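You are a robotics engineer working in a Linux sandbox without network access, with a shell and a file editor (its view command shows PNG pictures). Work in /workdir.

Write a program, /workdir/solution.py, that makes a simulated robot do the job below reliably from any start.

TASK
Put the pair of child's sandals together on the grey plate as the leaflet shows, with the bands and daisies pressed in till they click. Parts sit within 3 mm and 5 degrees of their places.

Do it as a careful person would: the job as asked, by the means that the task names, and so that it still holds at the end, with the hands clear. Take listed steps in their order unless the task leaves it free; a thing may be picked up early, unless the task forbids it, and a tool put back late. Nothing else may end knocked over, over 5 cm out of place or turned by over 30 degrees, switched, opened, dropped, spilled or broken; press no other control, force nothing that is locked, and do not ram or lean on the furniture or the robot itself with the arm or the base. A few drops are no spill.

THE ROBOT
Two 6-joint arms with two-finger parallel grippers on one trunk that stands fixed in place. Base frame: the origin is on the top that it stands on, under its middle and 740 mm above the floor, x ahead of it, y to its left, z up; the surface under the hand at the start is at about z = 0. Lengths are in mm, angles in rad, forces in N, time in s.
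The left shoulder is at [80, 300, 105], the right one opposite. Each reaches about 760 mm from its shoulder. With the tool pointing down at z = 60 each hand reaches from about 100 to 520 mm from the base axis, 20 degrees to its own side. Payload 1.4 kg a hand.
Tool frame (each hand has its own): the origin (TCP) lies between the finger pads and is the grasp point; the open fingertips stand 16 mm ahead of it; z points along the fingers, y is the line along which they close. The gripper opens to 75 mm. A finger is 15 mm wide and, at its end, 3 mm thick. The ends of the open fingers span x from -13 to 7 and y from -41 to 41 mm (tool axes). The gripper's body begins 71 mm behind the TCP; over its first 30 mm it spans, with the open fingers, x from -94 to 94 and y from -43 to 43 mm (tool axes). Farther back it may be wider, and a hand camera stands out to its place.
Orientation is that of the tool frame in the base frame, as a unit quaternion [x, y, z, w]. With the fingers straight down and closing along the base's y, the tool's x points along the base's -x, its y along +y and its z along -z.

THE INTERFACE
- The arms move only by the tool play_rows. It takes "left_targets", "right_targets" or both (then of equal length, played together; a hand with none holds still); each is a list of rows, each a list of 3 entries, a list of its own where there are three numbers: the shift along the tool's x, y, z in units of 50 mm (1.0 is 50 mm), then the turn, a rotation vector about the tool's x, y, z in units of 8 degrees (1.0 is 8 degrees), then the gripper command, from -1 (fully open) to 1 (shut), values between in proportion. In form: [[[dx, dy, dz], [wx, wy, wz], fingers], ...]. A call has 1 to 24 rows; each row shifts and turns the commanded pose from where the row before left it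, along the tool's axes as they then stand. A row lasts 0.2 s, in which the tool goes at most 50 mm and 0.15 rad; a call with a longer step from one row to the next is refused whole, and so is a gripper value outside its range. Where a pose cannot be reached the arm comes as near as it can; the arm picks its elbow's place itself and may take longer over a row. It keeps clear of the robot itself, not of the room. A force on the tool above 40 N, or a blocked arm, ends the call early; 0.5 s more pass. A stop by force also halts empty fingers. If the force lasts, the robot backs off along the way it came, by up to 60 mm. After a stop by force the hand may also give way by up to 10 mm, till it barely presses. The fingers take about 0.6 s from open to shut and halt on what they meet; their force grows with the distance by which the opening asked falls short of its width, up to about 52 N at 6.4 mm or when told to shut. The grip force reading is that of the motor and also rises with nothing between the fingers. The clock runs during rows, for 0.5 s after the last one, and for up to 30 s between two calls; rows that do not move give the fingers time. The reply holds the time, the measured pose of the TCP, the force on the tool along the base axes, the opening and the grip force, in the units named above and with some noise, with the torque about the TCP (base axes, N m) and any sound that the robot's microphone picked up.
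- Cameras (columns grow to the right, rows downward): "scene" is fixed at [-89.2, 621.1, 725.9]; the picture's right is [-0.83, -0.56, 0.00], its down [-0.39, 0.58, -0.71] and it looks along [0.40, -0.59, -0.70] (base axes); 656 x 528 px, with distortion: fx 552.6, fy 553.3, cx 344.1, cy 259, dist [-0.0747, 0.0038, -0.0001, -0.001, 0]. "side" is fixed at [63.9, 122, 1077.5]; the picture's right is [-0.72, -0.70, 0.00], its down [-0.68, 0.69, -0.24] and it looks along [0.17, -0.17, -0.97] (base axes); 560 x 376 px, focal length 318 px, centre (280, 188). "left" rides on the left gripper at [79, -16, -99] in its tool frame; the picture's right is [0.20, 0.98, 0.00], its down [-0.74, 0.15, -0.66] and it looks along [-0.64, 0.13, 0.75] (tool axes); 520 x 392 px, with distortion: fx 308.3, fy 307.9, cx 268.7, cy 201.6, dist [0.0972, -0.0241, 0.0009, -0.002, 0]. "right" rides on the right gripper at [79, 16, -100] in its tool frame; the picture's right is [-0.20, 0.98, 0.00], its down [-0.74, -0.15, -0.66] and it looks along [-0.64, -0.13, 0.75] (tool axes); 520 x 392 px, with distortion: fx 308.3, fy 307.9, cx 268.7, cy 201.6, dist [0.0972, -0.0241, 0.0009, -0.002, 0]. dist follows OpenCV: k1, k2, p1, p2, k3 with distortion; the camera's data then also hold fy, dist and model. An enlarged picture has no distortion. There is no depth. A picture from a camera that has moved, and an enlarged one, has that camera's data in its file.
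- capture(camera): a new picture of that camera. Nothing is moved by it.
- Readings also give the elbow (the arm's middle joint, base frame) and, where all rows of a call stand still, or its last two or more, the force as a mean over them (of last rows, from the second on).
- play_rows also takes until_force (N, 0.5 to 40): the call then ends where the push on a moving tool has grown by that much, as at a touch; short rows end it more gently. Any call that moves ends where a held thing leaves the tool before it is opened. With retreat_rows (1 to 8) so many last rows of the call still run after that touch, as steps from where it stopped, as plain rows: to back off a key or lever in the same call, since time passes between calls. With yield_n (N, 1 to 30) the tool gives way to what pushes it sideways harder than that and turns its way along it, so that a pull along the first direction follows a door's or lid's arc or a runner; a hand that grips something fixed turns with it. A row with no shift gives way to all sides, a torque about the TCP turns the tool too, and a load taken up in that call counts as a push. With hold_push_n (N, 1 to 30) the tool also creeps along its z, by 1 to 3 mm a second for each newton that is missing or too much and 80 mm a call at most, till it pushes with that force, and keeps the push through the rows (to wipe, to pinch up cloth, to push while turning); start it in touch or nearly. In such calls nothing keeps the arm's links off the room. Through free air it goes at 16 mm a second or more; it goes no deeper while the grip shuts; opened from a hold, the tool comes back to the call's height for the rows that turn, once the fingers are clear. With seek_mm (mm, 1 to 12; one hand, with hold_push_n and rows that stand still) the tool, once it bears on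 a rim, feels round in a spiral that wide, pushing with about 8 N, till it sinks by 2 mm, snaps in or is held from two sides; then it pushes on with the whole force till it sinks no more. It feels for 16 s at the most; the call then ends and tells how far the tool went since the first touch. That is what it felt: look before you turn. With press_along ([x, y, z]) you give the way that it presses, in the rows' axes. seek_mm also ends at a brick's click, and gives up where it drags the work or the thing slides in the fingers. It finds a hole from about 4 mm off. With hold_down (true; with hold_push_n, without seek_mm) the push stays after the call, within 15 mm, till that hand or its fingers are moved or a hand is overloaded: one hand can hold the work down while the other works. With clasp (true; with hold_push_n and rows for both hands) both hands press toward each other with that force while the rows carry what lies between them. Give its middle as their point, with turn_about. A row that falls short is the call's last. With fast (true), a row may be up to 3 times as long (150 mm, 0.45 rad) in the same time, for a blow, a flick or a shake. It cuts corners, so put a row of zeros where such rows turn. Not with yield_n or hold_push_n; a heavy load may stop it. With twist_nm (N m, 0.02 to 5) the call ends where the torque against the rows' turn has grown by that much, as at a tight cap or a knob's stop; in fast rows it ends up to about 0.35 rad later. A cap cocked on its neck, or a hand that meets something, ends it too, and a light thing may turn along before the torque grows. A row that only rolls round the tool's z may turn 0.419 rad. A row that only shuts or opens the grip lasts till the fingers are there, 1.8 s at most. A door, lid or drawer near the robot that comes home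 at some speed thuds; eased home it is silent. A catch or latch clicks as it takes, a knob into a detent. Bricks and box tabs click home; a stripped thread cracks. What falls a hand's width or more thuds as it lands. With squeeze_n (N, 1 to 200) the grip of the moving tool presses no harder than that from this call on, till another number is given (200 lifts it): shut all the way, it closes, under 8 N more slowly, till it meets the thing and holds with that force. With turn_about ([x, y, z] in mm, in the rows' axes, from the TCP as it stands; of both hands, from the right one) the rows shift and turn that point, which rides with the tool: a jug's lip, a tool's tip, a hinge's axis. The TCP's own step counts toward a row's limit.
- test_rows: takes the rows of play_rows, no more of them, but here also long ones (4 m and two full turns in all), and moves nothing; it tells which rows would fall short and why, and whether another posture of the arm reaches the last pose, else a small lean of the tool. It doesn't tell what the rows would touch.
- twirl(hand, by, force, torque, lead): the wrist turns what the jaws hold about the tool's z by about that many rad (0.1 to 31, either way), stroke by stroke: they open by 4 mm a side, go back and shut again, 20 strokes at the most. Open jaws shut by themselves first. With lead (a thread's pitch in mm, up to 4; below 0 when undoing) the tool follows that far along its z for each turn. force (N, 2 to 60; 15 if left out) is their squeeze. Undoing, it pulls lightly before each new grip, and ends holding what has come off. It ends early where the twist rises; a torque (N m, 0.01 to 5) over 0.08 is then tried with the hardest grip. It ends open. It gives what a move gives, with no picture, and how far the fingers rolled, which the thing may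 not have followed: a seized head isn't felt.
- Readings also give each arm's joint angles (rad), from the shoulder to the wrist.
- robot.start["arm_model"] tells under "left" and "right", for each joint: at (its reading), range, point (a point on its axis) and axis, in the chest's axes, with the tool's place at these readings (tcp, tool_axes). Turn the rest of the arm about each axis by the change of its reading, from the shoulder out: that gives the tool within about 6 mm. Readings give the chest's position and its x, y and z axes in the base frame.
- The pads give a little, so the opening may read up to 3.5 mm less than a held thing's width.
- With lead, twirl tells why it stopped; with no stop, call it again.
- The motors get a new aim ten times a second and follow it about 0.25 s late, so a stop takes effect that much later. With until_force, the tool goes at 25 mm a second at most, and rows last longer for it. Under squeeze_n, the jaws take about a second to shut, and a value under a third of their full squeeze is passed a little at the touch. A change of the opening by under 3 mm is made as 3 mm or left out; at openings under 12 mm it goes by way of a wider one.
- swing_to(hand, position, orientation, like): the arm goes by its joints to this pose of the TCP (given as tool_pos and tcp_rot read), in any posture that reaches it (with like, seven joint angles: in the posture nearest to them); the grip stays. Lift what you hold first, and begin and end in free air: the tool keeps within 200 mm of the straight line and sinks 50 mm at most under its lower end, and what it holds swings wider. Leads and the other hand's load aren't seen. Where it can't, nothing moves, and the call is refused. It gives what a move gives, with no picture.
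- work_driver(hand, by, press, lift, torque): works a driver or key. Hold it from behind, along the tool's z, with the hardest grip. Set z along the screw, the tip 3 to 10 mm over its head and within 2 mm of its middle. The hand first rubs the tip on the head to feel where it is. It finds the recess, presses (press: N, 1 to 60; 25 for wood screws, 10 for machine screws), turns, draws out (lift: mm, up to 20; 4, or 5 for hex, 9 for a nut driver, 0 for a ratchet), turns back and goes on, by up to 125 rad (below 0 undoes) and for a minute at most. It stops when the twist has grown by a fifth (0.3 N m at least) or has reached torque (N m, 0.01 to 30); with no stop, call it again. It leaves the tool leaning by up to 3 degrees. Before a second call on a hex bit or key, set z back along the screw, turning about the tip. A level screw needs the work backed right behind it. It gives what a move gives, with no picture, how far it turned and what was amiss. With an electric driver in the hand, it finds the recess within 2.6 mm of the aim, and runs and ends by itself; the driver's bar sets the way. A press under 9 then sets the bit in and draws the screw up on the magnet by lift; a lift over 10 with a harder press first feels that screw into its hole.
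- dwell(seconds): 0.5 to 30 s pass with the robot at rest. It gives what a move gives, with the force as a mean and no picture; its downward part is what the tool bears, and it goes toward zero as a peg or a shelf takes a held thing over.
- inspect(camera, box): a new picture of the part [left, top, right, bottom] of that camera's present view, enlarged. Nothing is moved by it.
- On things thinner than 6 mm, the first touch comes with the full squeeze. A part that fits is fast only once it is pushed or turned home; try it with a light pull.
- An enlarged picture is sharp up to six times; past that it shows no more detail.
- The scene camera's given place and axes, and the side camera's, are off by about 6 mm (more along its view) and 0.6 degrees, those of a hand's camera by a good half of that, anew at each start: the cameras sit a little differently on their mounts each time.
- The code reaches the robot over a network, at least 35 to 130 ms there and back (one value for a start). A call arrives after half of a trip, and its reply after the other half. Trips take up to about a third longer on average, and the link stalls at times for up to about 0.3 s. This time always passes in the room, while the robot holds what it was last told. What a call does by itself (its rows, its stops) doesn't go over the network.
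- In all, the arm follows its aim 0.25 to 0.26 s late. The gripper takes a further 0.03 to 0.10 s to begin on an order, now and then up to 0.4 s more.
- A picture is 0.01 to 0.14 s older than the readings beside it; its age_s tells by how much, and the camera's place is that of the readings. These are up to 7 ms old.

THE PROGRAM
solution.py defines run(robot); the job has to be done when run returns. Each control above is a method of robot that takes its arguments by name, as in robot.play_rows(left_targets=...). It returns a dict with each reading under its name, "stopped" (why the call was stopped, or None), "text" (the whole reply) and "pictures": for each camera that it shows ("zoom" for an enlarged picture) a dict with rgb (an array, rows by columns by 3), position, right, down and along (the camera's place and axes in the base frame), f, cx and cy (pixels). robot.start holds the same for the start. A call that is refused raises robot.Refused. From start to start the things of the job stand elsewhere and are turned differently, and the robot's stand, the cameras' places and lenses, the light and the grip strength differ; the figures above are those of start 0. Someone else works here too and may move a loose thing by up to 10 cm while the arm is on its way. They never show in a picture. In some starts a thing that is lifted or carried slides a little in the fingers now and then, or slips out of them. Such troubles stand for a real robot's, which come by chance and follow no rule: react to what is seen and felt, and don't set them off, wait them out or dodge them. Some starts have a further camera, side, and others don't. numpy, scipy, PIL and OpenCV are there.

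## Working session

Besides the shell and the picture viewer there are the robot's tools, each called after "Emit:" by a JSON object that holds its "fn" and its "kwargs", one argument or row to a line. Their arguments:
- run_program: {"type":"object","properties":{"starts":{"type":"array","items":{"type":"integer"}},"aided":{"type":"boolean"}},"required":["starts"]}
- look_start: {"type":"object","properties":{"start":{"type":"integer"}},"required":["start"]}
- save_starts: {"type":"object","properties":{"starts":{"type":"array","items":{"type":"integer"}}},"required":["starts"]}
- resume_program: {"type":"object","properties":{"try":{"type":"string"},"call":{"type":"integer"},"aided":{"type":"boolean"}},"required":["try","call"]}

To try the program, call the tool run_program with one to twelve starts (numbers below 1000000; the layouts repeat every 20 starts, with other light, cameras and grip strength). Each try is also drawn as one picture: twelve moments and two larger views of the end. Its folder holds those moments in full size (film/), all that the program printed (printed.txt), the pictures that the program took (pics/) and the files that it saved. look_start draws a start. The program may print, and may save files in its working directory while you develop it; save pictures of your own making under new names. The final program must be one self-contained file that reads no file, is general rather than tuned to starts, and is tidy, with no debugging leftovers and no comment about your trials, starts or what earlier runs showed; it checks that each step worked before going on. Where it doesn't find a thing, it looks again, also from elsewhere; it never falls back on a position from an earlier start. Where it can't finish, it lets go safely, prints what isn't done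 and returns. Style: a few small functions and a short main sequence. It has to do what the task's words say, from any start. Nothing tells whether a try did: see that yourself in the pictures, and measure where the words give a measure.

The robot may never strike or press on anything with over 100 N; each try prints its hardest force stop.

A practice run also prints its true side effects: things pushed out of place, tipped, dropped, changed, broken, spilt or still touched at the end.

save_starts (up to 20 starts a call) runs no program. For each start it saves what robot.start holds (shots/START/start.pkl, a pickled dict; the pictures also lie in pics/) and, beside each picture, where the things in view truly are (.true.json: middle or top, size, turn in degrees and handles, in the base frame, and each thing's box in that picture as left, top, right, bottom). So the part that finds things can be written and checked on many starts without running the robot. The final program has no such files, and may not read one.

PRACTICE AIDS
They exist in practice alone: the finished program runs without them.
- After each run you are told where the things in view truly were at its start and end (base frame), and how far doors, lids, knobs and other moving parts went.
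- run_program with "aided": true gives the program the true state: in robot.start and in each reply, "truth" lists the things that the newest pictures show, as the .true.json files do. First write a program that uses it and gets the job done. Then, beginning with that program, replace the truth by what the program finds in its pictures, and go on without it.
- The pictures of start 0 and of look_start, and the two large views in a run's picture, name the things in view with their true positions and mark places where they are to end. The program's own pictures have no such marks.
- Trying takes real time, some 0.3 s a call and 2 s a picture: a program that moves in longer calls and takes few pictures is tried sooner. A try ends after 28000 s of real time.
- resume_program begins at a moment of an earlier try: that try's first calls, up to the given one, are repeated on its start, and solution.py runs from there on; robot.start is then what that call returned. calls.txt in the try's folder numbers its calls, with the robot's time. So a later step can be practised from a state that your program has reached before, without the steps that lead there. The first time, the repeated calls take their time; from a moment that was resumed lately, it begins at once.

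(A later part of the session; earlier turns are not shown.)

Emit:
{"fn": "run_program", "kwargs": {
  "starts": [10,6,7,17,12,13],
  "aided": true
}}

```text
start 10: the program ran to its end; ended at 1221 s after 1092 calls; force stops 0; side effects: none; picture: runs/038_start10/film.png
truly, at the start (base frame, mm): sandal assembly plate middle [330.0, -75.0, 8.0], turned -90.0 degrees; left sandal tread middle [275.0, 54.0, 26.0], turned 42.0 degrees; left cork platform middle [323.0, 207.0, 23.0], turned 0.0 degrees; left footbed middle [323.0, 307.0, 19.0], turned 0.0 degrees; right sandal tread middle [269.0, -236.0, 26.0], turned -179.0 degrees; right cork platform middle [317.0, -365.0, 23.0], turned 3.0 degrees; right footbed middle [322.0, -465.0, 19.0], turned 3.0 degrees; instep band middle [478.0, 372.0, 13.0], turned -114.0 degrees; middle band middle [501.0, 103.0, 32.0], turned 0.0 degrees; left toe band middle [546.0, 220.0, 25.0], turned 86.0 degrees; daisy stud middle [462.0, 93.0, 15.0], turned -29.0 degrees; instep band middle [553.0, -469.0, 8.0], turned -166.0 degrees; middle band middle [490.0, -252.0, 32.0], turned 3.0 degrees; right toe band middle [495.0, -362.0, 31.0], turned 3.0 degrees; daisy stud middle [453.0, -300.0, 17.0], turned -92.0 degrees; right sandal parts board middle [359.0, -363.0, 11.0], turned -87.0 degrees
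truly, at the end (base frame, mm): sandal assembly plate middle [330.0, -75.0, 8.0], turned -90.0 degrees; left sandal tread middle [330.0, -24.0, 21.0], turned 0.0 degrees; left cork platform middle [330.0, -24.0, 21.0], turned 0.0 degrees; left footbed middle [331.0, -24.0, 31.0], turned 0.0 degrees; right sandal tread middle [330.0, -123.0, 21.0], turned 0.0 degrees; right cork platform middle [330.0, -123.0, 21.0], turned 0.0 degrees; right footbed middle [330.0, -123.0, 31.0], turned 0.0 degrees; instep band middle [324.0, -20.0, 52.0], turned 0.0 degrees; middle band middle [501.0, 103.0, 32.0], turned 0.0 degrees; left toe band middle [548.0, 198.0, 13.0], turned -36.0 degrees; daisy stud middle [462.0, 93.0, 15.0], turned -29.0 degrees; instep band middle [553.0, -469.0, 8.0], turned -167.0 degrees; middle band middle [490.0, -252.0, 32.0], turned 3.0 degrees; right toe band middle [495.0, -362.0, 31.0], turned 3.0 degrees; daisy stud middle [453.0, -300.0, 17.0], turned -93.0 degrees; duster middle [264.0, 455.0, 19.0], its own corners [[333.0, 500.0, 1.0], [312.0, 426.0, 18.0], [174.0, 404.0, 1.0], [177.0, 486.0, 11.0]], 24% lying open
 -1.4, 15.3]
[1080]  refine 193 instep 0.84/105 [0.1, 0.0, -0.3, -0.0, -0.0, -0.3] | footbed 1.00/80 [-0.5, -0.0, -0.4, 0.1, -0.1, -0.2]
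[1083]  refine 194 instep 0.84/93 [-0.3, 0.4, 0.8, 0.1, -0.2, 0.1] | footbed 0.99/116 [0.1, 0.6, 0.6, 0.1, 0.0, 0.2]
[1085] over [ 0.07 -0.86 -0.45  0.19  0.2   0.17] [3.2, 3.9, 1.7]
[1087] press right 30 None None [23.48  3.5  -8.76  0.33 -7.01 -0.93] [1.4, -1.2, 16.8]
[1090]  refine 195 instep 0.87/110 [-0.6, -0.1, -0.2, -0.0, 0.2, 0.0] | footbed 1.00/80 [-0.2, -0.1, -0.1, 0.1, -0.0, -0.3]
[1090]    miss [ 0.6  0.2  2.   1.2 -0.4 -0.1] 0.9
Stopped: the left instep could not be set in: it would not go home. Not done: left instep, right instep, left middle, right middle, left toe, right toe, left daisy, right daisy
.                                                                                                                                                                                                                                                                                                                                                                                                                                                                                                                                                                                                                                                                                                                                                                                                                                                                                                                                                                                                                                                                                                                                                                                                                                                                                                                                                                                                                                                                                                                                                                                                                                                                                                                                                                    
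clicks 0 troubles 1 errors 0 heard []

start 6: the program ran to its end; ended at 1066 s after 953 calls; force stops 0; side effects: none; picture: runs/038_start6/film.png
truly, at the start (base frame, mm): sandal assembly plate middle [327.0, -9.0, 8.0], turned -90.0 degrees; left sandal tread middle [319.0, 192.0, 29.0], turned 1.0 degrees; left cork platform middle [317.0, 292.0, 23.0], turned 1.0 degrees; left footbed middle [314.0, 392.0, 19.0], turned 1.0 degrees; right sandal tread middle [292.0, -130.0, 26.0], turned -143.0 degrees; right cork platform middle [320.0, -291.0, 23.0], turned 0.0 degrees; right footbed middle [320.0, -391.0, 19.0], turned 0.0 degrees; instep band middle [500.0, 422.0, 23.0], turned 68.0 degrees; middle band middle [582.0, 305.0, 8.0], turned 63.0 degrees; left toe band middle [494.0, 302.0, 31.0], turned 1.0 degrees; daisy stud middle [471.0, 196.0, 15.0], turned 120.0 degrees; instep band middle [463.0, -355.0, 16.0], turned 59.0 degrees; middle band middle [498.0, -187.0, 32.0], turned 0.0 degrees; right toe band middle [498.0, -297.0, 31.0], turned 0.0 degrees; daisy stud middle [447.0, -242.0, 21.0], turned -90.0 degrees; left sandal parts board middle [359.0, 293.0, 11.0], turned -89.0 degrees
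truly, at the end (base frame, mm): sandal assembly plate middle [328.0, -9.0, 8.0], turned -90.0 degrees; left sandal tread middle [327.0, 41.0, 21.0], turned 0.0 degrees; left cork platform middle [327.0, 42.0, 21.0], turned 0.0 degrees; left footbed middle [327.0, 41.0, 31.0], turned 0.0 degrees; right sandal tread middle [329.0, -58.0, 21.0], turned 0.0 degrees; right cork platform middle [329.0, -58.0, 21.0], turned 0.0 degrees; right footbed middle [329.0, -58.0, 31.0], turned 0.0 degrees; instep band middle [320.0, 45.0, 51.0], turned -180.0 degrees; middle band middle [360.0, 42.0, 43.0], turned 0.0 degrees; left toe band middle [399.0, 40.0, 42.0], turned 0.0 degrees; daisy stud middle [399.0, 40.0, 64.0], turned 92.0 degrees; instep band middle [322.0, -62.0, 51.0], turned 180.0 degrees; middle band middle [362.0, -58.0, 43.0], turned 0.0 degrees; right toe band middle [401.0, -56.0, 42.0], turned 0.0 degrees; daisy stud middle [401.0, -56.0, 64.0], turned -91.0 degrees; duster middle [264.0, 555.0, 19.0], its own corners [[333.0, 600.0, 1.0], [312.0, 526.0, 18.0], [174.0, 504.0, 1.0], [177.0, 586.0, 11.0]], 24% lying open
fine 162 daisy 1.00/119 [0.1, 0.0, 0.9, 0.6, 0.1, 0.4] | footbed 1.00/40 [-0.5, 0.0, 0.1, -0.1, 0.2, 0.4] | instep 0.86/12  | middle 0.87/83  | toe 1.00/70 
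[945]  refine 163 daisy 1.00/97 [0.1, -0.2, 0.2, 0.1, 0.0, -0.0] | footbed 0.97/38 [-0.0, 0.3, -0.3, 0.0, 0.1, -0.1] | instep 0.93/13  | middle 0.92/86  | toe 0.98/60 
[947] over [ 0.14  0.09  0.84 -0.03 -0.05  0.07] [2.7, 2.8, 0.8]
[948] HEARD snap
[948] press right 20 stopped in row 18 snap [ 1.08 -1.16 -3.66 -0.17 -0.64 -0.  ] [-3.9, -2.6, 1.0]
[951]  refine 164 daisy 0.99/118 [1.2, -1.9, -1.1, -0.0, 0.0, -0.1] | footbed 0.95/21 [1.0, -1.2, -0.4, -0.0, 0.2, -0.2] | instep 0.94/15  | middle 0.91/87  | toe 0.96/67 
[951]    miss [ 0.2 -1.4  2.   0.4 -0.2 -0.1] 1.4
Both sandals are put together.
.                                                                                                                                                                                                                                                                                                                                                                                                                                                                                                                                                                                                                                                                                                                                                                                                                                                                                                                                                                                                                                                                                                                                                                                                                                                                                                                                                                                                                                                                                                                                                                                                                                                                                                                                                                    
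clicks 8 troubles 0 errors 0 heard []

start 7: the program ran to its end; ended at 1075 s after 948 calls; force stops 4, the hardest at 40 N; side effects: none; picture: runs/038_start7/film.png
truly, at the start (base frame, mm): sandal assembly plate middle [303.0, 61.0, 8.0], turned -90.0 degrees; left sandal tread middle [323.0, 257.0, 29.0], turned 0.0 degrees; left cork platform middle [323.0, 357.0, 23.0], turned 0.0 degrees; left footbed middle [323.0, 457.0, 19.0], turned 0.0 degrees; right sandal tread middle [238.0, -68.0, 24.0], turned -16.0 degrees; right cork platform middle [313.0, -216.0, 23.0], turned 1.0 degrees; right footbed middle [315.0, -316.0, 19.0], turned 1.0 degrees; instep band middle [578.0, 465.0, 8.0], turned 160.0 degrees; middle band middle [467.0, 203.0, 13.0], turned -50.0 degrees; left toe band middle [585.0, 358.0, 8.0], turned 26.0 degrees; daisy stud middle [453.0, 384.0, 15.0], turned 178.0 degrees; instep band middle [493.0, -322.0, 40.0], turned 1.0 degrees; middle band middle [488.0, -107.0, 32.0], turned 1.0 degrees; right toe band middle [491.0, -217.0, 31.0], turned 1.0 degrees; daisy stud middle [446.0, -231.0, 15.0], turned 105.0 degrees; left sandal parts board middle [365.0, 358.0, 11.0], turned -90.0 degrees
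truly, at the end (base frame, mm): sandal assembly plate middle [303.0, 61.0, 8.0], turned -90.0 degrees; left sandal tread middle [302.0, 111.0, 21.0], turned 0.0 degrees; left cork platform middle [302.0, 110.0, 21.0], turned 0.0 degrees; left footbed middle [302.0, 111.0, 31.0], turned 0.0 degrees; right sandal tread middle [302.0, 11.0, 21.0], turned 0.0 degrees; right cork platform middle [302.0, 11.0, 21.0], turned 0.0 degrees; right footbed middle [302.0, 11.0, 31.0], turned 0.0 degrees; instep band middle [295.0, 114.0, 51.0], turned 0.0 degrees; middle band middle [335.0, 111.0, 43.0], turned 180.0 degrees; left toe band middle [374.0, 108.0, 42.0], turned 0.0 degrees; daisy stud middle [374.0, 108.0, 64.0], turned -88.0 degrees; instep band middle [296.0, 7.0, 51.0], turned 0.0 degrees; middle band middle [336.0, 10.0, 43.0], turned 0.0 degrees; right toe band middle [374.0, 12.0, 42.0], turned -1.0 degrees; daisy stud middle [374.0, 12.0, 64.0], turned 89.0 degrees; left sandal parts board middle [365.0, 358.0, 11.0], turned -90.0 degrees
fine 156 daisy 0.97/119 [0.3, -1.7, 0.4, 0.5, 0.2, 0.1] | footbed 1.00/42 [0.5, -1.2, -0.7, 0.2, 0.1, 0.1] | instep 0.00/0  | middle 0.99/66  | toe 0.98/54 
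[940]  refine 157 daisy 0.99/102 [-0.2, -0.1, 0.4, -0.2, 0.1, 0.1] | footbed 1.00/24 [0.0, 0.1, -0.1, 0.1, -0.1, 0.1] | instep 0.00/0  | middle 1.00/58  | toe 0.98/60 
[942] over [ 0.11  0.99 -0.83  0.16  0.27  0.38] [3.8, -2.5, 0.0]
[943] HEARD snap
[943] press left 20 stopped in row 17 snap [-0.83  0.61 -3.69 -0.7  -0.44 -0.29] [-3.7, 4.6, 0.3]
[946]  refine 158 daisy 0.99/111 [-0.5, -0.9, -0.2, -0.1, -0.1, -0.5] | footbed 0.96/25 [0.1, -0.2, -0.1, 0.1, -0.1, -0.2] | instep 0.00/0  | middle 0.98/62  | toe 1.00/65 
[946]    miss [ 0.5 -1.4  2.7 -0.3 -0.2 -0.6] 1.5
Both sandals are put together.
.                                                                                                                                                                                                                                                                                                                                                                                                                                                                                                                                                                                                                                                                                                                                                                                                                                                                                                                                                                                                                                                                                                                                                                                                                                                                                                                                                                                                                                                                                                                                                                                                                                                                                                                                                                    
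clicks 8 troubles 3 errors 0 heard []

start 17: the program ran to its end; ended at 1301 s after 1111 calls; force stops 0; side effects: none; picture: runs/038_start17/film.png
truly, at the start (base frame, mm): sandal assembly plate middle [259.0, 124.0, 8.0], turned -82.0 degrees; left sandal tread middle [273.0, 307.0, 29.0], turned 0.0 degrees; left cork platform middle [273.0, 407.0, 23.0], turned 0.0 degrees; left footbed middle [273.0, 507.0, 19.0], turned 0.0 degrees; right sandal tread middle [246.0, -39.0, 29.0], turned 15.0 degrees; right cork platform middle [273.0, -157.0, 23.0], turned 0.0 degrees; right footbed middle [273.0, -257.0, 19.0], turned 0.0 degrees; instep band middle [536.0, 444.0, 17.0], turned -69.0 degrees; middle band middle [451.0, 303.0, 32.0], turned 0.0 degrees; left toe band middle [541.0, 425.0, 8.0], turned -69.0 degrees; daisy stud middle [400.0, 358.0, 21.0], turned -90.0 degrees; instep band middle [470.0, -336.0, 8.0], turned -62.0 degrees; middle band middle [451.0, -53.0, 32.0], turned 0.0 degrees; right toe band middle [440.0, -206.0, 16.0], turned -174.0 degrees; daisy stud middle [424.0, -144.0, 14.0], turned 53.0 degrees; duster middle [214.0, 655.0, 19.0], its own corners [[283.0, 700.0, 1.0], [262.0, 626.0, 18.0], [124.0, 604.0, 1.0], [127.0, 686.0, 11.0]], 24% lying open
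truly, at the end (base frame, mm): sandal assembly plate middle [259.0, 124.0, 8.0], turned -82.0 degrees; left sandal tread middle [251.0, 174.0, 21.0], turned 8.0 degrees; left cork platform middle [250.0, 174.0, 21.0], turned 8.0 degrees; left footbed middle [251.0, 174.0, 31.0], turned 8.0 degrees; right sandal tread middle [265.0, 74.0, 21.0], turned 7.0 degrees; right cork platform middle [265.0, 73.0, 21.0], turned 7.0 degrees; right footbed middle [265.0, 74.0, 31.0], turned 7.0 degrees; instep band middle [244.0, 177.0, 51.0], turned 8.0 degrees; middle band middle [284.0, 180.0, 43.0], turned -172.0 degrees; left toe band middle [322.0, 183.0, 42.0], turned 9.0 degrees; daisy stud middle [322.0, 183.0, 64.0], turned 99.0 degrees; instep band middle [259.0, 69.0, 51.0], turned -172.0 degrees; middle band middle [298.0, 77.0, 43.0], turned 7.0 degrees; right toe band middle [337.0, 85.0, 42.0], turned -173.0 degrees; daisy stud middle [337.0, 85.0, 64.0], turned 158.0 degrees; left sandal parts board middle [315.0, 408.0, 11.0], turned -90.0 degrees
ine 181 daisy 0.97/107 [0.1, 0.2, 0.8, 0.3, -0.1, 0.3] | footbed 1.00/46 [0.2, 0.6, 0.2, 0.1, 0.0, 0.2] | instep 0.00/0  | middle 1.00/83  | toe 0.97/66 
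[1103]  refine 182 daisy 0.99/97 [0.1, -0.2, 0.1, -0.0, -0.2, 0.1] | footbed 0.91/40 [0.2, 0.1, -0.3, 0.1, 0.0, 0.1] | instep 0.00/0  | middle 1.00/76  | toe 0.98/59 
[1105] over [-0.53 -0.44  1.18  0.21 -0.23 -0.17] [-1.5, 1.1, 1.3]
[1106] HEARD snap
[1106] press left 20 stopped in row 15 snap [-1.72 -0.93 -3.34 -0.97  0.13  0.23] [3.4, -0.7, 7.6]
[1109]  refine 183 daisy 0.98/116 [-1.4, -2.0, -0.8, 0.2, 0.1, -0.0] | footbed 1.00/28 [-0.8, -0.7, -0.2, 0.1, -0.1, -0.6] | instep 0.00/0  | middle 1.00/59  | toe 0.98/57 
[1109]    miss [-0.5  1.   1.7 -0.2 -0.3  1. ] 1.1
Both sandals are put together.
.                                                                                                                                                                                                                                                                                                                                                                                                                                                                                                                                                                                                                                                                                                                                                                                                                                                                                                                                                                                                                                                                                                                                                                                                                                                                                                                                                                                                                                                                                                                                                                                                                                                                                                                                                                    
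clicks 8 troubles 2 errors 0 heard []

start 12: the program ran to its end; ended at 1687 s after 1543 calls; force stops 0; side effects: none; picture: runs/038_start12/film.png
truly, at the start (base frame, mm): sandal assembly plate middle [329.0, -65.0, 8.0], turned -93.0 degrees; left sandal tread middle [322.0, 49.0, 25.0], turned 159.0 degrees; left cork platform middle [323.0, 207.0, 23.0], turned 0.0 degrees; left footbed middle [323.0, 307.0, 19.0], turned 0.0 degrees; right sandal tread middle [323.0, -261.0, 29.0], turned -2.0 degrees; right cork platform middle [320.0, -361.0, 23.0], turned -2.0 degrees; right footbed middle [317.0, -461.0, 19.0], turned -2.0 degrees; instep band middle [500.0, 353.0, 13.0], turned -154.0 degrees; middle band middle [501.0, 103.0, 32.0], turned 0.0 degrees; left toe band middle [501.0, 213.0, 31.0], turned 0.0 degrees; daisy stud middle [450.0, 158.0, 21.0], turned -90.0 degrees; instep band middle [535.0, -446.0, 13.0], turned -12.0 degrees; middle band middle [501.0, -262.0, 32.0], turned -2.0 degrees; right toe band middle [498.0, -372.0, 31.0], turned -2.0 degrees; daisy stud middle [464.0, -238.0, 15.0], turned 91.0 degrees; right sandal parts board middle [362.0, -363.0, 11.0], turned -92.0 degrees
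truly, at the end (base frame, mm): sandal assembly plate middle [329.0, -65.0, 8.0], turned -93.0 degrees; left sandal tread middle [333.0, -17.0, 21.0], turned -2.0 degrees; left cork platform middle [334.0, -17.0, 21.0], turned -2.0 degrees; left footbed middle [333.0, -17.0, 31.0], turned -2.0 degrees; right sandal tread middle [328.0, -114.0, 21.0], turned -4.0 degrees; right cork platform middle [328.0, -114.0, 21.0], turned -4.0 degrees; right footbed middle [328.0, -114.0, 31.0], turned -4.0 degrees; instep band middle [327.0, -13.0, 51.0], turned -2.0 degrees; middle band middle [367.0, -18.0, 43.0], turned -2.0 degrees; left toe band middle [406.0, -22.0, 42.0], turned -2.0 degrees; daisy stud middle [406.0, -22.0, 64.0], turned -92.0 degrees; instep band middle [322.0, -117.0, 51.0], turned -4.0 degrees; middle band middle [362.0, -116.0, 43.0], turned 176.0 degrees; right toe band middle [401.0, -117.0, 42.0], turned -4.0 degrees; daisy stud middle [401.0, -117.0, 64.0], turned 146.0 degrees; duster middle [264.0, 455.0, 19.0], its own corners [[333.0, 500.0, 1.0], [312.0, 426.0, 18.0], [174.0, 404.0, 1.0], [177.0, 486.0, 11.0]], 24% lying open
285 daisy 1.00/114 [0.8, -0.6, 0.5, 0.5, 0.2, 0.4] | footbed 0.48/11 [0.0, -0.2, -0.4, 0.1, 0.3, 0.4] | instep 0.76/19  | middle 0.95/97  | toe 0.96/72 
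[1535]  refine 286 daisy 1.00/96 [-0.1, -0.5, 0.2, -0.1, 0.1, 0.1] | footbed 0.77/17 [-0.2, -0.1, -0.3, 0.0, 0.1, 0.0] | instep 0.79/15  | middle 0.97/95  | toe 0.99/66 
[1537] over [-0.03 -1.    0.28 -0.2  -0.14 -0.1 ] [0.0, 0.1, 1.6]
[1538] HEARD snap
[1538] press right 20 stopped in row 15 snap [-0.57 -2.09 -4.   -0.5  -0.41 -0.08] [-2.8, 0.4, 4.5]
[1541]  refine 287 daisy 1.00/113 [1.2, -2.6, -0.3, 0.1, -0.1, -0.3] | footbed 0.67/14 [1.5, -1.8, 0.2, 0.0, 0.1, -0.3] | instep 0.84/21  | middle 0.94/96  | toe 0.96/68 
[1541]    miss [ 0.3 -1.7  2.6  0.3 -0.2 -0.5] 1.7
Both sandals are put together.
.                                                                                                                                                                                                                                                                                                                                                                                                                                                                                                                                                                                                                                                                                                                                                                                                                                                                                                                                                                                                                                                                                                                                                                                                                                                                                                                                                                                                                                                                                                                                                                                                                                                                                                                                                                    
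clicks 8 troubles 0 errors 0 heard []

start 13: the program ran to its end; ended at 1078 s after 918 calls; force stops 0; side effects: none; picture: runs/038_start13/film.png
truly, at the start (base frame, mm): sandal assembly plate middle [269.0, 27.0, 8.0], turned -95.0 degrees; left sandal tread middle [264.0, 206.0, 29.0], turned 0.0 degrees; left cork platform middle [265.0, 306.0, 23.0], turned 0.0 degrees; left footbed middle [265.0, 406.0, 19.0], turned 0.0 degrees; right sandal tread middle [260.0, -164.0, 29.0], turned 0.0 degrees; right cork platform middle [260.0, -264.0, 23.0], turned 0.0 degrees; right footbed middle [259.0, -364.0, 19.0], turned 0.0 degrees; instep band middle [443.0, 415.0, 40.0], turned 0.0 degrees; middle band middle [442.0, 200.0, 32.0], turned 0.0 degrees; left toe band middle [465.0, 310.0, 19.0], turned -9.0 degrees; daisy stud middle [398.0, 300.0, 15.0], turned -11.0 degrees; instep band middle [497.0, -394.0, 8.0], turned -28.0 degrees; middle band middle [438.0, -161.0, 32.0], turned 0.0 degrees; right toe band middle [502.0, -189.0, 8.0], turned 163.0 degrees; daisy stud middle [387.0, -215.0, 21.0], turned -90.0 degrees; left sandal parts board middle [307.0, 306.0, 11.0], turned -90.0 degrees
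truly, at the end (base frame, mm): sandal assembly plate middle [269.0, 27.0, 8.0], turned -95.0 degrees; left sandal tread middle [273.0, 77.0, 21.0], turned -5.0 degrees; left cork platform middle [273.0, 77.0, 21.0], turned -5.0 degrees; left footbed middle [273.0, 77.0, 31.0], turned -5.0 degrees; right sandal tread middle [263.0, -23.0, 21.0], turned -6.0 degrees; right cork platform middle [262.0, -23.0, 21.0], turned -6.0 degrees; right footbed middle [262.0, -23.0, 31.0], turned -6.0 degrees; instep band middle [267.0, 82.0, 51.0], turned -5.0 degrees; middle band middle [307.0, 75.0, 43.0], turned 175.0 degrees; left toe band middle [345.0, 69.0, 42.0], turned 175.0 degrees; daisy stud middle [345.0, 69.0, 64.0], turned 85.0 degrees; instep band middle [256.0, -26.0, 51.0], turned 174.0 degrees; middle band middle [296.0, -27.0, 43.0], turned -6.0 degrees; right toe band middle [335.0, -29.0, 42.0], turned 174.0 degrees; daisy stud middle [335.0, -29.0, 64.0], turned -37.0 degrees; left sandal parts board middle [307.0, 306.0, 11.0], turned -90.0 degrees
  refine 155 daisy 0.94/95 [0.3, -0.1, 1.1, 0.1, -0.0, -0.4] | footbed 0.96/22 [1.3, 0.2, 0.1, 0.1, 0.0, -0.4] | instep 0.00/0  | middle 1.00/61  | toe 0.98/83 
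[910]  refine 156 daisy 0.88/82 [-0.2, 0.0, 0.4, 0.2, -0.1, -0.0] | footbed 0.94/16 [-0.1, -0.3, 0.1, 0.1, 0.1, -0.0] | instep 0.00/0  | middle 0.98/56  | toe 1.00/87 
[912] over [ 0.21  0.28  0.44  0.01 -0.04 -0.14] [2.4, 3.3, 1.2]
[913] HEARD snap
[913] press right 20 stopped in row 17 snap [-1.92  0.54 -5.04  1.82  0.06 -0.25] [-0.9, -1.8, 5.5]
[916]  refine 157 daisy 0.93/98 [-1.5, 1.6, -0.7, -0.4, 0.2, -0.0] | footbed 0.94/15 [-1.7, 0.7, -0.6, 0.1, 0.1, 0.4] | instep 0.00/0  | middle 1.00/55  | toe 0.95/86 
[916]    miss [-1.6 -0.5  2.5 -0.4 -0.5 -0.4] 1.6
Both sandals are put together.
.                                                                                                                                                                                                                                                                                                                                                                                                                                                                                                                                                                                                                                                                                                                                                                                                                                                                                                                                                                                                                                                                                                                                                                                                                                                                                                                                                                                                                                                                                                                                                                                                                                                                                                                                                                    
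clicks 8 troubles 0 errors 0 heard []
```

```bash
cd /workdir; grep -v -E "refine|^\. " runs/038_start10/printed.txt | awk '/instep/{p=1} p' | cut -c1-170 | head -90
```

```text
== checkpoint 406 (6, 'instep', 'left') t=454
[408] pick instep left left [ -0.04 -19.76  38.47] 3.15 tilt 6.0 at [480. 358.  14. -60. -80. -46.] skew [0. 0. 0.] cost 0.55
[419] closed in [ 1.07 -0.1   0.68  0.18 -0.41  0.01] None
[421] grip left width 4.2 for 3.15 force 28.8
[424] hand over [ 0.02 10.65 43.9 ] 16.0 [252.  55. 122.  28. -59. 100.]
[438] closed in [-1.46  0.25 -0.85 -0.23  0.12  0.1 ] None
[440] grip right width 15.3 for 16.0 force 26.2
[454]    miss [-0.4 -0.8 39.  -0.7  0.3 -0.7] 1.2
[458]    miss [ 1.4  1.9 22.2  0.7 -0.   0.2] 2.6
[462]    miss [ 0.6  1.2 13.4  1.  -0.1  0.4] 1.6
[466] in None None
[466]    miss [-0.8  0.2  3.7 -0.2  0.1  0.1] 0.8
[468]    miss [-0.5  0.7  3.8  1.   0.1 -0. ] 1.0
[470] in None None
[470]    miss [ 0.2 -0.1  0.7 -0.1 -0.2 -0.1] 0.3
[472]    miss [-0.7  0.2  1.3 -0.1 -0.1 -0.4] 0.8
[477]    miss [-0.5 -0.1  1.4 -0.1 -0.1  0. ] 0.5
[489] over [ 0.39  0.87  0.03  0.01 -0.09  0.05] [-2.6, -4.0, -2.2]
[490] press right 20 stopped in row 16 None [10.04  0.22 -2.06  0.23 -3.62 -0.36] [-2.0, -2.3, 3.6]
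[498] over [-0.42 -0.14  0.54 -0.1   0.14 -0.06] [2.1, 4.1, 1.4]
[500] press right 26 None None [ 27.66   9.57 -14.43   1.52  -7.61   0.08] [2.6, 0.9, 10.4]
[508] over [ 0.83  0.19 -1.25 -0.03  0.06 -0.05] [2.4, 1.8, 1.5]
[510] press right 30 None None [ 26.74   9.16 -11.52   2.15  -8.07  -0.83] [1.4, -1.2, 9.0]
[513]    miss [ 0.6 -0.6  1.9  1.1 -0.2 -0.3] 0.8
[523] over [ 0.48  0.39 -0.92 -0.08  0.04  0.44] [1.0, 2.1, 1.1]
[524] press right 20 stopped in row 19 None [16.73 -0.19 -2.7   0.24 -5.95 -0.27] [-2.1, -3.0, 1.9]
[532] over [-0.4  -0.8   0.23  0.13  0.11 -0.13] [3.0, 4.9, 0.8]
[534] press right 26 None None [ 28.28   4.4  -11.73   0.46  -8.19  -1.16] [2.3, 0.1, 10.9]
[542] over [ 0.15 -0.83  0.29 -0.09  0.4   0.12] [3.3, 4.1, 1.2]
[544] press right 30 None None [ 26.59   4.91 -11.01   0.07  -8.39  -0.65] [2.9, -1.7, 12.0]
[547]    miss [ 0.  -0.6  2.1  1.3 -0.3 -0.2] 0.4
[547] pick instep left left [ 0.   0.  45.8] 16.0 tilt 15.0 at [ 322.  -20.   35.   -1.   -1. -179.] skew [0. 0. 0.] cost 0.4
[558] closed in [-1.    0.36  0.59  0.08 -0.22 -0.06] None
[560] grip left width 15.3 for 16.0 force 26.0
[570]    miss [-1.1  2.9 38.7 -0.3 -0.1 -0.2] 3.0
[574]    miss [ 2.   0.4 20.5 -0.7 -0.5 -0.3] 2.2
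[578]    miss [ 1.3  1.3 14.2  0.   0.2 -0.4] 1.9
[582] in None None
[582]    miss [-1.1 -0.8  6.3  0.  -0.1  0.1] 1.3
[584]    miss [-0.9  0.5  7.3  0.4  0.1  0.1] 1.1
[585] in stopped in row 3  None
[585]    miss [0.7 0.4 1.4 0.6 0.  0.2] 0.9
[587]    miss [0.2 0.3 1.9 0.3 0.1 0.2] 0.5
[592]    miss [0.2 0.4 1.5 0.2 0.  0.3] 0.5
[599] way right 2
[605] over [ 1.63  1.48  1.27  0.17 -0.14 -0.03] [-1.6, 0.1, 1.1]
[606] press right 20 stopped in row 16 None [11.24 -0.64 -1.96  0.65 -4.4  -0.46] [-2.1, -1.9, 3.8]
[614] over [-0.75  0.1  -0.17  0.13  0.28 -0.  ] [2.7, 2.1, 1.1]
[616] press right 26 None None [ 27.87   8.98 -11.57   2.3   -7.97  -0.88] [2.4, 0.1, 10.1]
[624] over [-0.36 -0.26 -0.96 -0.29  0.54  0.43] [2.8, 3.2, 0.7]
[626] press right 30 None None [ 26.83   9.06 -11.85   1.66  -7.66  -0.98] [2.5, -0.1, 11.2]
[629]    miss [ 0.6 -0.4  2.1  1.1 -0.3  0.1] 0.7
[639] over [ 0.58 -0.7   0.22 -0.11  0.12  0.25] [2.2, 3.0, 1.4]
[640] press right 20 stopped in row 18 None [10.76 -1.27 -2.16 -0.39 -4.62  0.  ] [-1.1, -0.6, 5.4]
[648] over [-1.09  0.36  0.3   0.04  0.18  0.  ] [0.7, 0.6, 1.0]
[650] press right 26 None None [26.94  1.63 -9.74 -0.18 -8.31 -1.18] [2.7, -3.7, 12.6]
[658] over [ 0.26  0.42 -1.7  -0.18  0.34  0.27] [3.1, 3.1, 1.6]
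[660] press right 30 None None [21.83  0.97 -7.29  0.14 -7.88 -0.65] [-0.5, -1.3, 20.9]
[663]    miss [ 0.2 -0.2  2.1  1.2 -0.3 -0.2] 0.4
[663] pick instep left right [ 0.   0.  45.8] 16.0 tilt 15.0 at [ 322.  -20.   35.   -1.   -0. -179.] skew [0. 0. 0.] cost 0.4
[672] closed in [-0.32  1.26  0.94  0.09 -0.14  0.07] None
[674] grip right width 15.3 for 16.0 force 27.2
[682]    miss [ 0.1 -0.4 33.1 -0.2  0.3  0.2] 0.5
[686]    miss [ 0.1 -0.4 20.4  0.2 -0.3  0.2] 0.5
[690]    miss [ 0.6 -0.  12.7  0.3 -0.5  0.4] 0.9
[694] in None None
[694]    miss [-0.1  0.2  6.1  0.   0.2 -0. ] 0.3
[696]    miss [-0.   0.1  5.7 -0.2 -0.  -0.2] 0.1
[697] in stopped in row 2  None
[697]    miss [-0.4  0.8  1.2 -0.3  0.1 -0.2] 0.9
[699]    miss [-0.1  0.5  1.6 -0.2  0.4 -0.3] 0.5
[704]    miss [-0.3  0.1  1.5  0.3 -0.1 -0.2] 0.4
[716] over [-0.46 -0.81 -0.25  0.08 -0.01 -0.2 ] [-0.9, -0.9, -1.3]
[717] press right 20 stopped in row 17 None [10.83 -1.15 -2.42  0.54 -3.69  0.11] [-1.6, -1.9, 4.5]
[725] over [-1.47  0.75 -0.29 -0.17  0.32 -0.28] [1.7, 0.9, 1.5]
[727] press right 26 None None [ 27.5    8.39 -11.87   1.29  -7.55  -0.22] [2.8, -1.0, 11.6]
[735] over [-0.35  0.94  2.04  0.03  0.07  0.14] [-0.1, -0.8, 2.1]
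[737] press right 30 None None [ 28.7    7.   -12.89   1.54  -8.29  -1.1 ] [3.4, 0.9, 9.9]
[740]    miss [ 0.4 -0.5  1.9  1.2 -0.2  0.1] 0.5
[750] over [-0.45  0.89  0.27  0.1  -0.01  0.45] [2.6, 4.0, -0.1]
[751] press right 20 stopped in row 18 None [13.24 -1.03 -2.08  0.18 -5.4  -0.16] [-2.1, -2.7, 3.8]
[759] over [-0.83 -0.82  0.27 -0.    0.33 -0.21] [2.6, 3.4, 2.2]
[761] press right 26 None None [ 25.42   3.81 -10.08  -0.01  -7.42  -0.44] [2.4, -3.6, 14.8]
[769] over [ 0.23 -0.85  0.22 -0.12  0.16 -0.06] [2.3, 0.5, 1.8]
[771] press right 30 None None [ 27.77   7.75 -13.94   1.22  -8.26  -1.08] [3.2, 0.5, 10.9]
[774]    miss [ 0.3 -0.6  2.1  1.3 -0.2 -0.5] 0.7
[774] pick instep left left [ 0.02 10.65 43.9 ] 16.0 tilt 10.0 at [ 322.  -19.   35.   -1.   -1. -180.] skew [0. 0. 0.] cost 0.7194076256260433
[785] closed in [0.52 1.04 2.08 0.08 0.06 0.02] None
[787] grip left width 15.6 for 16.0 force 25.3
[796] way right 2
```

```bash
cd /workdir; for r in 038_start12 038_start6 038_start7 038_start13 038_start17; do echo == $r; grep -E "\] press|TROUBLE|checkpoint .*(instep|middle|toe|daisy)" runs/$r/printed.txt | cut -c1-150 | sed 's/stopped in row/row/; s/== checkpoint/--/' | awk '{printf "%s%s", $0, (/^--/?" ":"\n")}' | sed 's/t=[0-9]*//'; done
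```

```text
== 038_start12
-- 342 (6, 'instep', 'left')  [425] press right 20 row 17 None [10.32 -1.06 -2.23  0.2  -3.79 -0.18] [-0.7, -0.3, 7.2]
[435] press right 26 None None [23.01 -0.33 -7.93 -0.39 -7.36 -0.86] [0.9, -1.1, 20.2]
[445] press right 30 None None [ 12.23  -3.12 -11.29  -0.55  -4.61  -0.43] [-3.5, -1.2, 24.3]
[459] press right 20 row 17 None [10.25 -2.04 -2.49 -0.31 -4.3  -0.19] [-0.3, -0.1, 6.9]
[469] press right 26 None None [21.6  -1.07 -8.21  0.04 -6.99 -0.77] [0.5, -2.0, 22.0]
[479] press right 30 None None [ 10.18  -3.   -11.17  -0.6   -4.17   0.06] [-3.4, -1.3, 26.5]
[635] press right 20 row 15 None [ 9.05 -0.54 -1.8   0.23 -3.19 -0.03] [-3.0, -3.3, 4.3]
[644] press right 26 row 22 snap [ 2.11 -2.14 -4.37  0.53 -2.24 -0.06] [-4.3, -2.3, 7.1]
-- 646 (7, 'instep', 'right')  [731] press right 20 row 14 None [ 8.63 -0.68 -1.91 -0.16 -3.17  0.14] [-2.3, -1.3, 6.3]
[740] press right 26 row 20 None [17.58 -1.47 -3.41 -1.2  -6.71 -0.04] [-1.4, -0.7, 10.5]
[749] press right 30 row 22 None [16.5  -2.86 -3.31 -0.56 -6.72 -0.34] [-1.9, -0.6, 11.8]
[761] press right 20 row 14 None [ 8.84 -1.71 -3.15 -0.71 -3.2   0.09] [-2.4, -0.8, 5.0]
[771] press right 26 None None [ 28.39  -1.02 -10.81  -1.6   -8.41   0.25] [1.8, -1.8, 19.6]
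[780] press right 30 row 22 None [16.55 -2.32 -3.13 -0.92 -6.54 -0.34] [-2.5, -1.2, 11.8]
[837] press right 20 row 15 None [10.57 -0.6  -2.62 -0.8  -3.68  0.12] [-1.3, -1.0, 6.0]
[847] press right 26 None None [ 31.59   2.12 -12.31  -0.67  -9.2   -0.54] [2.5, -1.2, 13.8]
[857] press right 30 None None [ 27.28  -1.15 -11.06  -1.63  -8.52  -0.2 ] [3.0, -1.6, 19.6]
[871] press right 20 row 16 None [10.16 -1.01 -3.21 -0.43 -4.05  0.09] [-2.0, -1.7, 4.8]
[881] press right 26 None None [ 32.18   0.89 -13.22  -0.94  -9.07  -0.37] [2.9, -1.4, 15.2]
[891] press right 30 None None [23.55 -3.05 -9.92 -1.13 -7.74 -0.7 ] [0.5, -2.2, 20.5]
[947] press right 20 row 14 None [ 9.16 -0.76 -2.76 -0.61 -3.42  0.03] [-2.3, -0.9, 5.0]
[957] press right 26 None None [ 29.24   0.15 -11.71  -0.96  -8.52   0.25] [2.8, -0.3, 17.3]
[966] press right 30 row 22 None [16.05 -2.78 -2.97 -0.84 -6.44 -0.17] [-1.7, -0.2, 11.8]
[978] press right 20 row 12 None [ 7.68 -1.13 -1.6  -0.28 -2.89 -0.08] [-2.7, -0.8, 4.5]
[987] press right 26 row 19 None [13.72 -1.49 -3.14 -0.96 -5.47 -0.05] [-1.9, -0.1, 12.4]
[997] press right 30 None None [ 24.09  -1.62 -11.08  -1.36  -7.4   -0.37] [1.4, -2.0, 20.6]
[1053] press right 20 row 15 None [ 8.83 -1.88 -2.32 -0.84 -3.64  0.1 ] [-1.4, -1.3, 5.4]
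[1063] press right 26 None None [ 29.76   0.65 -10.63  -0.53  -8.37   0.16] [3.5, 0.2, 13.2]
[1073] press right 30 None None [ 29.66   5.06 -13.21  -0.15  -8.32   0.46] [4.4, 0.6, 11.2]
[1087] press right 20 row 16 None [ 9.11 -1.69 -2.83 -0.29 -3.91 -0.02] [-2.2, -0.3, 6.0]
[1097] press right 26 None None [ 23.01  -2.85 -10.33  -0.74  -7.42  -0.82] [1.1, -2.5, 20.6]
[1107] press right 30 None None [23.42 -2.28 -9.93 -1.33 -7.48 -0.27] [-0.2, -1.6, 21.6]
[1170] press right 20 row 13 snap [ 1.03 -1.03 -2.98 -0.08 -1.17  0.16] [-3.9, -1.7, 4.5]
-- 1172 (8, 'middle', 'left')  [1234] press right 20 row 16 snap [-0.43 -1.87 -2.7   0.26 -0.96  0.02] [-1.8, -1.4, 3.3]
-- 1236 (9, 'middle', 'right')  -- 1279 (10, 'toe', 'left') t=1388 [1345] press right 20 row 16 snap [ 0.12 -1.49 -3.09 -0.63 -1.67 -0.12] [-4.6, -3.3, 1.2]
-- 1347 (11, 'toe', 'right')  [1410] press right 20 row 16 snap [ 0.89 -1.5  -2.75 -0.48 -1.31  0.11] [-1.9, 0.0, 6.1]
-- 1412 (12, 'daisy', 'left')  [1468] press right 20 row 16 snap [-0.43 -0.99 -2.84 -0.21 -1.    0.3 ] [-6.1, -3.2, 1.0]
-- 1470 (13, 'daisy', 'right')  [1538] press right 20 row 15 snap [-0.57 -2.09 -4.   -0.5  -0.41 -0.08] [-2.8, 0.4, 4.5]
== 038_start6
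-- 350 (6, 'instep', 'left')  [433] press left 20 row 14 snap [-1.09 -1.55 -3.67 -1.11  0.01  0.14] [-0.8, 3.5, 6.1]
-- 435 (7, 'instep', 'right')  [518] press right 20 row 13 snap [ 2.06 -2.28 -2.12 -0.1  -1.6   0.29] [-3.5, -2.2, 2.8]
-- 520 (8, 'middle', 'left')  [602] press left 20 row 14 snap [-0.77 -1.39 -2.78 -1.17  0.21 -0.1 ] [-3.2, 4.4, 1.0]
-- 604 (9, 'middle', 'right')  [665] press right 20 row 14 None [ 5.9  -0.6  -1.87 -0.26 -2.17  0.15] [-3.6, -2.3, 2.6]
[674] press right 26 row 22 None [ 6.27 -0.57 -2.74  0.14 -2.38 -0.04] [-4.6, -1.0, 9.1]
[684] press right 30 None None [  5.24  -2.62 -11.11  -0.55  -2.34  -0.12] [-3.7, 1.8, 27.3]
[696] press right 20 row 16 snap [ 2.42 -1.71 -2.62 -0.33 -1.26  0.03] [-4.5, -2.6, 0.8]
-- 698 (10, 'toe', 'left')  [758] press left 20 row 15 snap [-1.39 -1.77 -2.77 -1.62  0.01  0.02] [-2.6, 2.1, 4.0]
-- 760 (11, 'toe', 'right')  [820] press right 20 row 15 snap [ 0.42 -2.03 -2.83 -0.11 -0.89  0.03] [-4.6, -3.8, 0.8]
-- 822 (12, 'daisy', 'left')  [878] press left 20 row 17 snap [-0.9  -1.87 -4.38 -1.35  0.08  0.15] [-5.6, 3.5, 1.3]
-- 880 (13, 'daisy', 'right')  [948] press right 20 row 18 snap [ 1.08 -1.16 -3.66 -0.17 -0.64 -0.  ] [-3.9, -2.6, 1.0]
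== 038_start7
-- 348 (6, 'instep', 'left')  [366] TROUBLE row 1 (left hand): the force on the tool passed its limit at 40 N (the readings are from after the stop); the commanded pose 
[369] TROUBLE row 1 (left hand): the force on the tool passed its limit at 40 N (the readings are from after the stop); the commanded pose 
[372] TROUBLE row 2 (left hand): the force on the tool passed its limit at 40 N (the readings are from after the stop); the commanded pose 
[450] press left 20 row 14 snap [-3.32 -1.46 -2.93 -1.24  0.2  -0.14] [0.1, 4.3, 7.3]
-- 452 (7, 'instep', 'right')  [511] press left 20 row 16 snap [-4.03 -0.17 -3.23 -1.48  0.43  0.23] [-2.3, 4.6, 3.0]
-- 513 (8, 'middle', 'left')  [593] press left 20 row 13 snap [-0.62 -0.37 -2.88 -0.66 -0.08  0.16] [-1.1, 1.7, 4.1]
-- 595 (9, 'middle', 'right')  [655] press left 20 row 13 snap [-2.02  0.42 -2.49 -1.16  0.74  0.39] [-1.8, 2.6, 3.2]
-- 657 (10, 'toe', 'left')  [738] press left 20 row 14 snap [-0.27 -1.58 -2.55 -1.15 -0.17  0.14] [-0.9, 2.1, 5.6]
-- 740 (11, 'toe', 'right')  [805] press left 20 row 14 snap [-1.72  0.05 -3.1  -0.79  0.18  0.26] [-3.4, 5.3, 1.0]
-- 807 (12, 'daisy', 'left')  [866] press left 20 row 14 snap [-0.51 -1.68 -3.7  -0.9  -0.35 -0.  ] [-1.4, 1.9, 4.7]
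-- 868 (13, 'daisy', 'right')  [943] press left 20 row 17 snap [-0.83  0.61 -3.69 -0.7  -0.44 -0.29] [-3.7, 4.6, 0.3]
== 038_start13
-- 353 (6, 'instep', 'left')  [415] press left 20 row 15 snap [ 1.26  1.75 -3.   -0.15 -0.86 -0.07] [-3.3, 1.4, 3.9]
-- 417 (7, 'instep', 'right')  [499] press right 20 row 14 snap [-3.32  1.03 -3.29  1.43  0.91 -0.28] [-1.7, -4.1, 3.3]
-- 501 (8, 'middle', 'left')  [560] press left 20 row 14 None [ 6.48 -0.42 -2.79 -0.1  -2.35 -0.13] [-2.5, 3.5, 2.6]
[569] press left 26 row 19 snap [ 0.64  1.28 -4.3   0.14 -1.69 -0.32] [-4.5, 0.8, 12.2]
-- 571 (9, 'middle', 'right')  [631] press right 20 row 13 snap [-0.97  0.33 -3.02  0.39  0.15 -0.03] [-2.1, -5.1, 2.1]
-- 633 (10, 'toe', 'left')  [695] press left 20 row 14 snap [ 0.85  1.12 -2.14 -0.39 -0.47  0.09] [-4.9, 2.0, 1.9]
-- 697 (11, 'toe', 'right')  [784] press right 20 row 14 snap [-1.18  1.04 -3.19  0.88 -0.02  0.29] [-1.5, -1.5, 5.2]
-- 786 (12, 'daisy', 'left')  [856] press left 20 row 14 snap [ 1.65  1.43 -3.48 -0.11 -0.64  0.08] [-5.1, 2.0, 1.0]
-- 858 (13, 'daisy', 'right')  [913] press right 20 row 17 snap [-1.92  0.54 -5.04  1.82  0.06 -0.25] [-0.9, -1.8, 5.5]
== 038_start17
-- 367 (6, 'instep', 'left')  [513] press left 20 row 11 snap [-0.36  0.95 -2.61 -0.07  0.    0.28] [0.2, -1.1, 7.6]
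-- 515 (7, 'instep', 'right')  [596] press left 20 row 13 snap [-2.02  0.11 -2.94 -0.97  0.25 -0.  ] [-1.8, 4.3, 2.8]
-- 598 (8, 'middle', 'left')  -- 637 (9, 'middle', 'right') t=718 [731] press left 20 row 13 snap [-1.77  0.45 -3.22 -0.69  0.62  0.27] [-2.3, 3.2, 2.5]
-- 733 (10, 'toe', 'right')  [818] press left 20 row 13 snap [-1.63 -1.61 -3.62 -1.3  -0.33  0.18] [-2.4, 1.7, 4.0]
-- 820 (11, 'toe', 'left')  [900] press left 20 row 11 snap [-0.71 -0.05 -2.58 -0.3  -0.21  0.17] [-3.1, 2.8, 3.0]
-- 902 (12, 'daisy', 'left')  [955] press left 20 row 12 snap [-1.16 -0.7  -3.56 -0.15 -0.17  0.02] [-3.5, 2.0, 3.7]
-- 957 (13, 'daisy', 'right')  [972] TROUBLE the fingers missed it None
[1019] TROUBLE the fingers missed it None
[1106] press left 20 row 15 snap [-1.72 -0.93 -3.34 -0.97  0.13  0.23] [3.4, -0.7, 7.6]
```

```bash
cd /workdir; sed -n '488,492p;499,501p' runs/038_start10/calls.txt | cut -c1-700; grep -E "^\[(36[0-9]|37[0-9]|35[0-9]|349)\]" runs/038_start7/printed.txt | cut -c1-330; grep -E "^\[(9[5-9][0-9]|10[0-9][0-9])\]" runs/038_start17/printed.txt | cut -c1-150 | head -40
```

```text
488 549.0 s play_rows
489 549.8 s play_rows
490 553.5 s play_rows
491 554.5 s play_rows
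492 555.2 s play_rows
499 563.9 s play_rows
500 564.7 s play_rows
501 566.0 s play_rows
[350]  refine 50 footbed 0.99/496 [0.0, -0.0, 0.1, 0.0, 0.3, 0.6] | footbed 0.87/183 [0.1, -0.3, 0.6, -0.0, -0.1, 0.0] | cork 0.00/0  | plate 0.97/28 
[350]    miss [ 0.6  0.1  0.2 -0.1  0.   0.2] 0.7
[350] pick instep left left [ -0.06 -26.03  30.3 ] 3.15 tilt 16.0 at [587. 470.   9.   3. -91.   4.] skew [0. 0. 0.] cost 0.55
[356]  refine 51 instep 0.90/138 [1.2, 1.2, -0.7, 0.5, 1.0, -0.7]
[359]  refine 52 instep 0.91/138 [1.0, -0.3, -0.1, 0.1, 0.1, -0.3]
[361] closed in [-1.11  1.38 -1.39  0.05  0.72  0.19] None
[363] grip left width 5.4 for 3.15 force 31.7
[366] TROUBLE stopped in row 1 (left hand): the force on the tool passed its limit at 40 N (the readings are from after the stop); the commanded pose is now the measured one None
[369] TROUBLE stopped in row 1 (left hand): the force on the tool passed its limit at 40 N (the readings are from after the stop); the commanded pose is now the measured one None
[372] TROUBLE stopped in row 2 (left hand): the force on the tool passed its limit at 40 N (the readings are from after the stop); the commanded pose is now the measured one None
[952]  refine 160 daisy 0.99/98 [-0.4, -0.6, -0.1, 0.0, -0.1, -0.2] | footbed 1.00/35 [-0.6, -0.2, -0.3, -0.1, 0.1, -0.3] | instep 0.00/0  | middle 1.
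[954] over [-0.08  0.42 -0.66 -0.01 -0.1   0.14] [0.6, -0.4, 1.8]
[955] HEARD snap
[955] press left 20 stopped in row 12 snap [-1.16 -0.7  -3.56 -0.15 -0.17  0.02] [-3.5, 2.0, 3.7]
[958]  refine 161 daisy 1.00/111 [0.5, -0.3, -0.1, 0.2, -0.1, -0.1] | footbed 1.00/39 [0.3, 0.5, 0.3, -0.1, -0.1, -0.1] | instep 0.00/0  | middle 1.00
[958]    miss [ 0.5 -1.   1.7  0.6  0.1 -0.2] 1.0
[958] pick daisy right left [0. 0. 3.] 22.9 tilt 40.0 at [ 417. -145.   13.   -6.  -28.   79.] skew [12.61  0.    0.  ] cost 0.3
[962]  refine 162 daisy 1.00/127 [-1.7, 1.6, -0.1, 2.9, 2.0, 1.9]
[965]  refine 163 daisy 0.99/127 [0.8, -2.3, 0.6, 0.0, 0.2, 0.1]
[967] closed in [ -1.69   2.72   3.03 -10.35   3.15  -6.66] None
[969] grip left width 0.5 for 22.9 force 0.1
[972] TROUBLE the fingers missed it None
[983] pick daisy right right [0. 0. 3.] 24.799999999999997 tilt 20.0 at [ 426. -155.   19. -105.   24.   93.] skew [-12.61   0.     0.  ] cost 3.0
[987]  refine 164 daisy 0.75/79 [-1.3, 0.5, 2.2, 0.9, 0.7, 0.3]
[990]  refine 165 daisy 0.80/83 [-1.0, 0.9, -0.3, -0.0, 0.1, 0.1]
[992] closed in [-1.37 -2.04 -2.22  9.87 -7.14 -3.19] None
[994] grip right width 22.2 for 24.799999999999997 force 26.4
[997]  refine 166 daisy 0.98/85 [0.4, -0.2, 0.5, -7.9, 8.8, 0.7]
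[997] put down [ 239. -159.   20. -128.   -0.  123.]
[1003] pick daisy right left [0. 0. 3.] 22.9 tilt 30.0 at [ 238. -159.   22. -127.   -0.  123.] skew [0. 0. 0.] cost 0.3
[1009]  refine 167 daisy 0.81/86 [1.2, 2.5, -0.2, -8.2, 2.2, 0.1]
[1012]  refine 168 daisy 0.88/119 [0.4, 0.4, 0.5, -0.3, -0.2, -0.0]
[1014] closed in [-0.44 -0.38  2.02 -0.73  0.93  0.13] None
[1016] grip left width 0.0 for 22.9 force 20.7
[1019] TROUBLE the fingers missed it None
[1031] pick daisy right right [0. 0. 3.] 24.799999999999997 tilt 21.0 at [ 238. -170.   19.  -22.  -88.    2.] skew [0. 0. 0.] cost 1.3
[1035]  refine 169 daisy 0.78/81 [-0.9, -0.0, 2.6, -0.0, 1.0, 0.8]
[1038]  refine 170 daisy 0.83/85 [-0.6, 0.6, -0.1, 0.3, -0.1, 0.2]
[1040] closed in [ 0.38 -0.   -0.29 -0.01 -0.01  0.01] None
[1042] grip right width 22.6 for 24.799999999999997 force 28.2
[1045]  refine 171 daisy 0.74/42 [-0.3, -0.2, -1.5, 7.6, -5.1, 0.3]
[1045] hand over [0. 0. 3.] 22.9 [394.   6. 126. -22. -65. -80.]
[1052]  refine 172 daisy 0.66/108 [0.1, 0.8, -4.4, -0.1, 0.1, 1.1]
[1052]  refine 173 daisy 0.82/139 [-0.1, 0.4, 0.1, -0.1, -0.4, -0.3]
[1056]  refine 174 daisy 0.84/117 [-0.5, -0.1, 0.9, 0.6, -0.4, -0.2]
[1058] closed in [-1.62  0.33 -1.61 -0.06  0.73 -0.15] None
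[1060] grip left width 22.8 for 22.9 force 29.0
[1065]  refine 175 daisy 0.70/72 [2.6, 0.4, 0.4, -0.9, -1.5, 0.9]
[1069] way left 2
[1074]  refine 176 daisy 0.66/70 [0.7, 0.7, 2.3, -0.1, -1.7, 0.6] | footbed 0.80/16 [0.4, -0.8, -1.2, 0.3, -0.1, 0.1] | instep 0.89/41  | middle 0.85/
```

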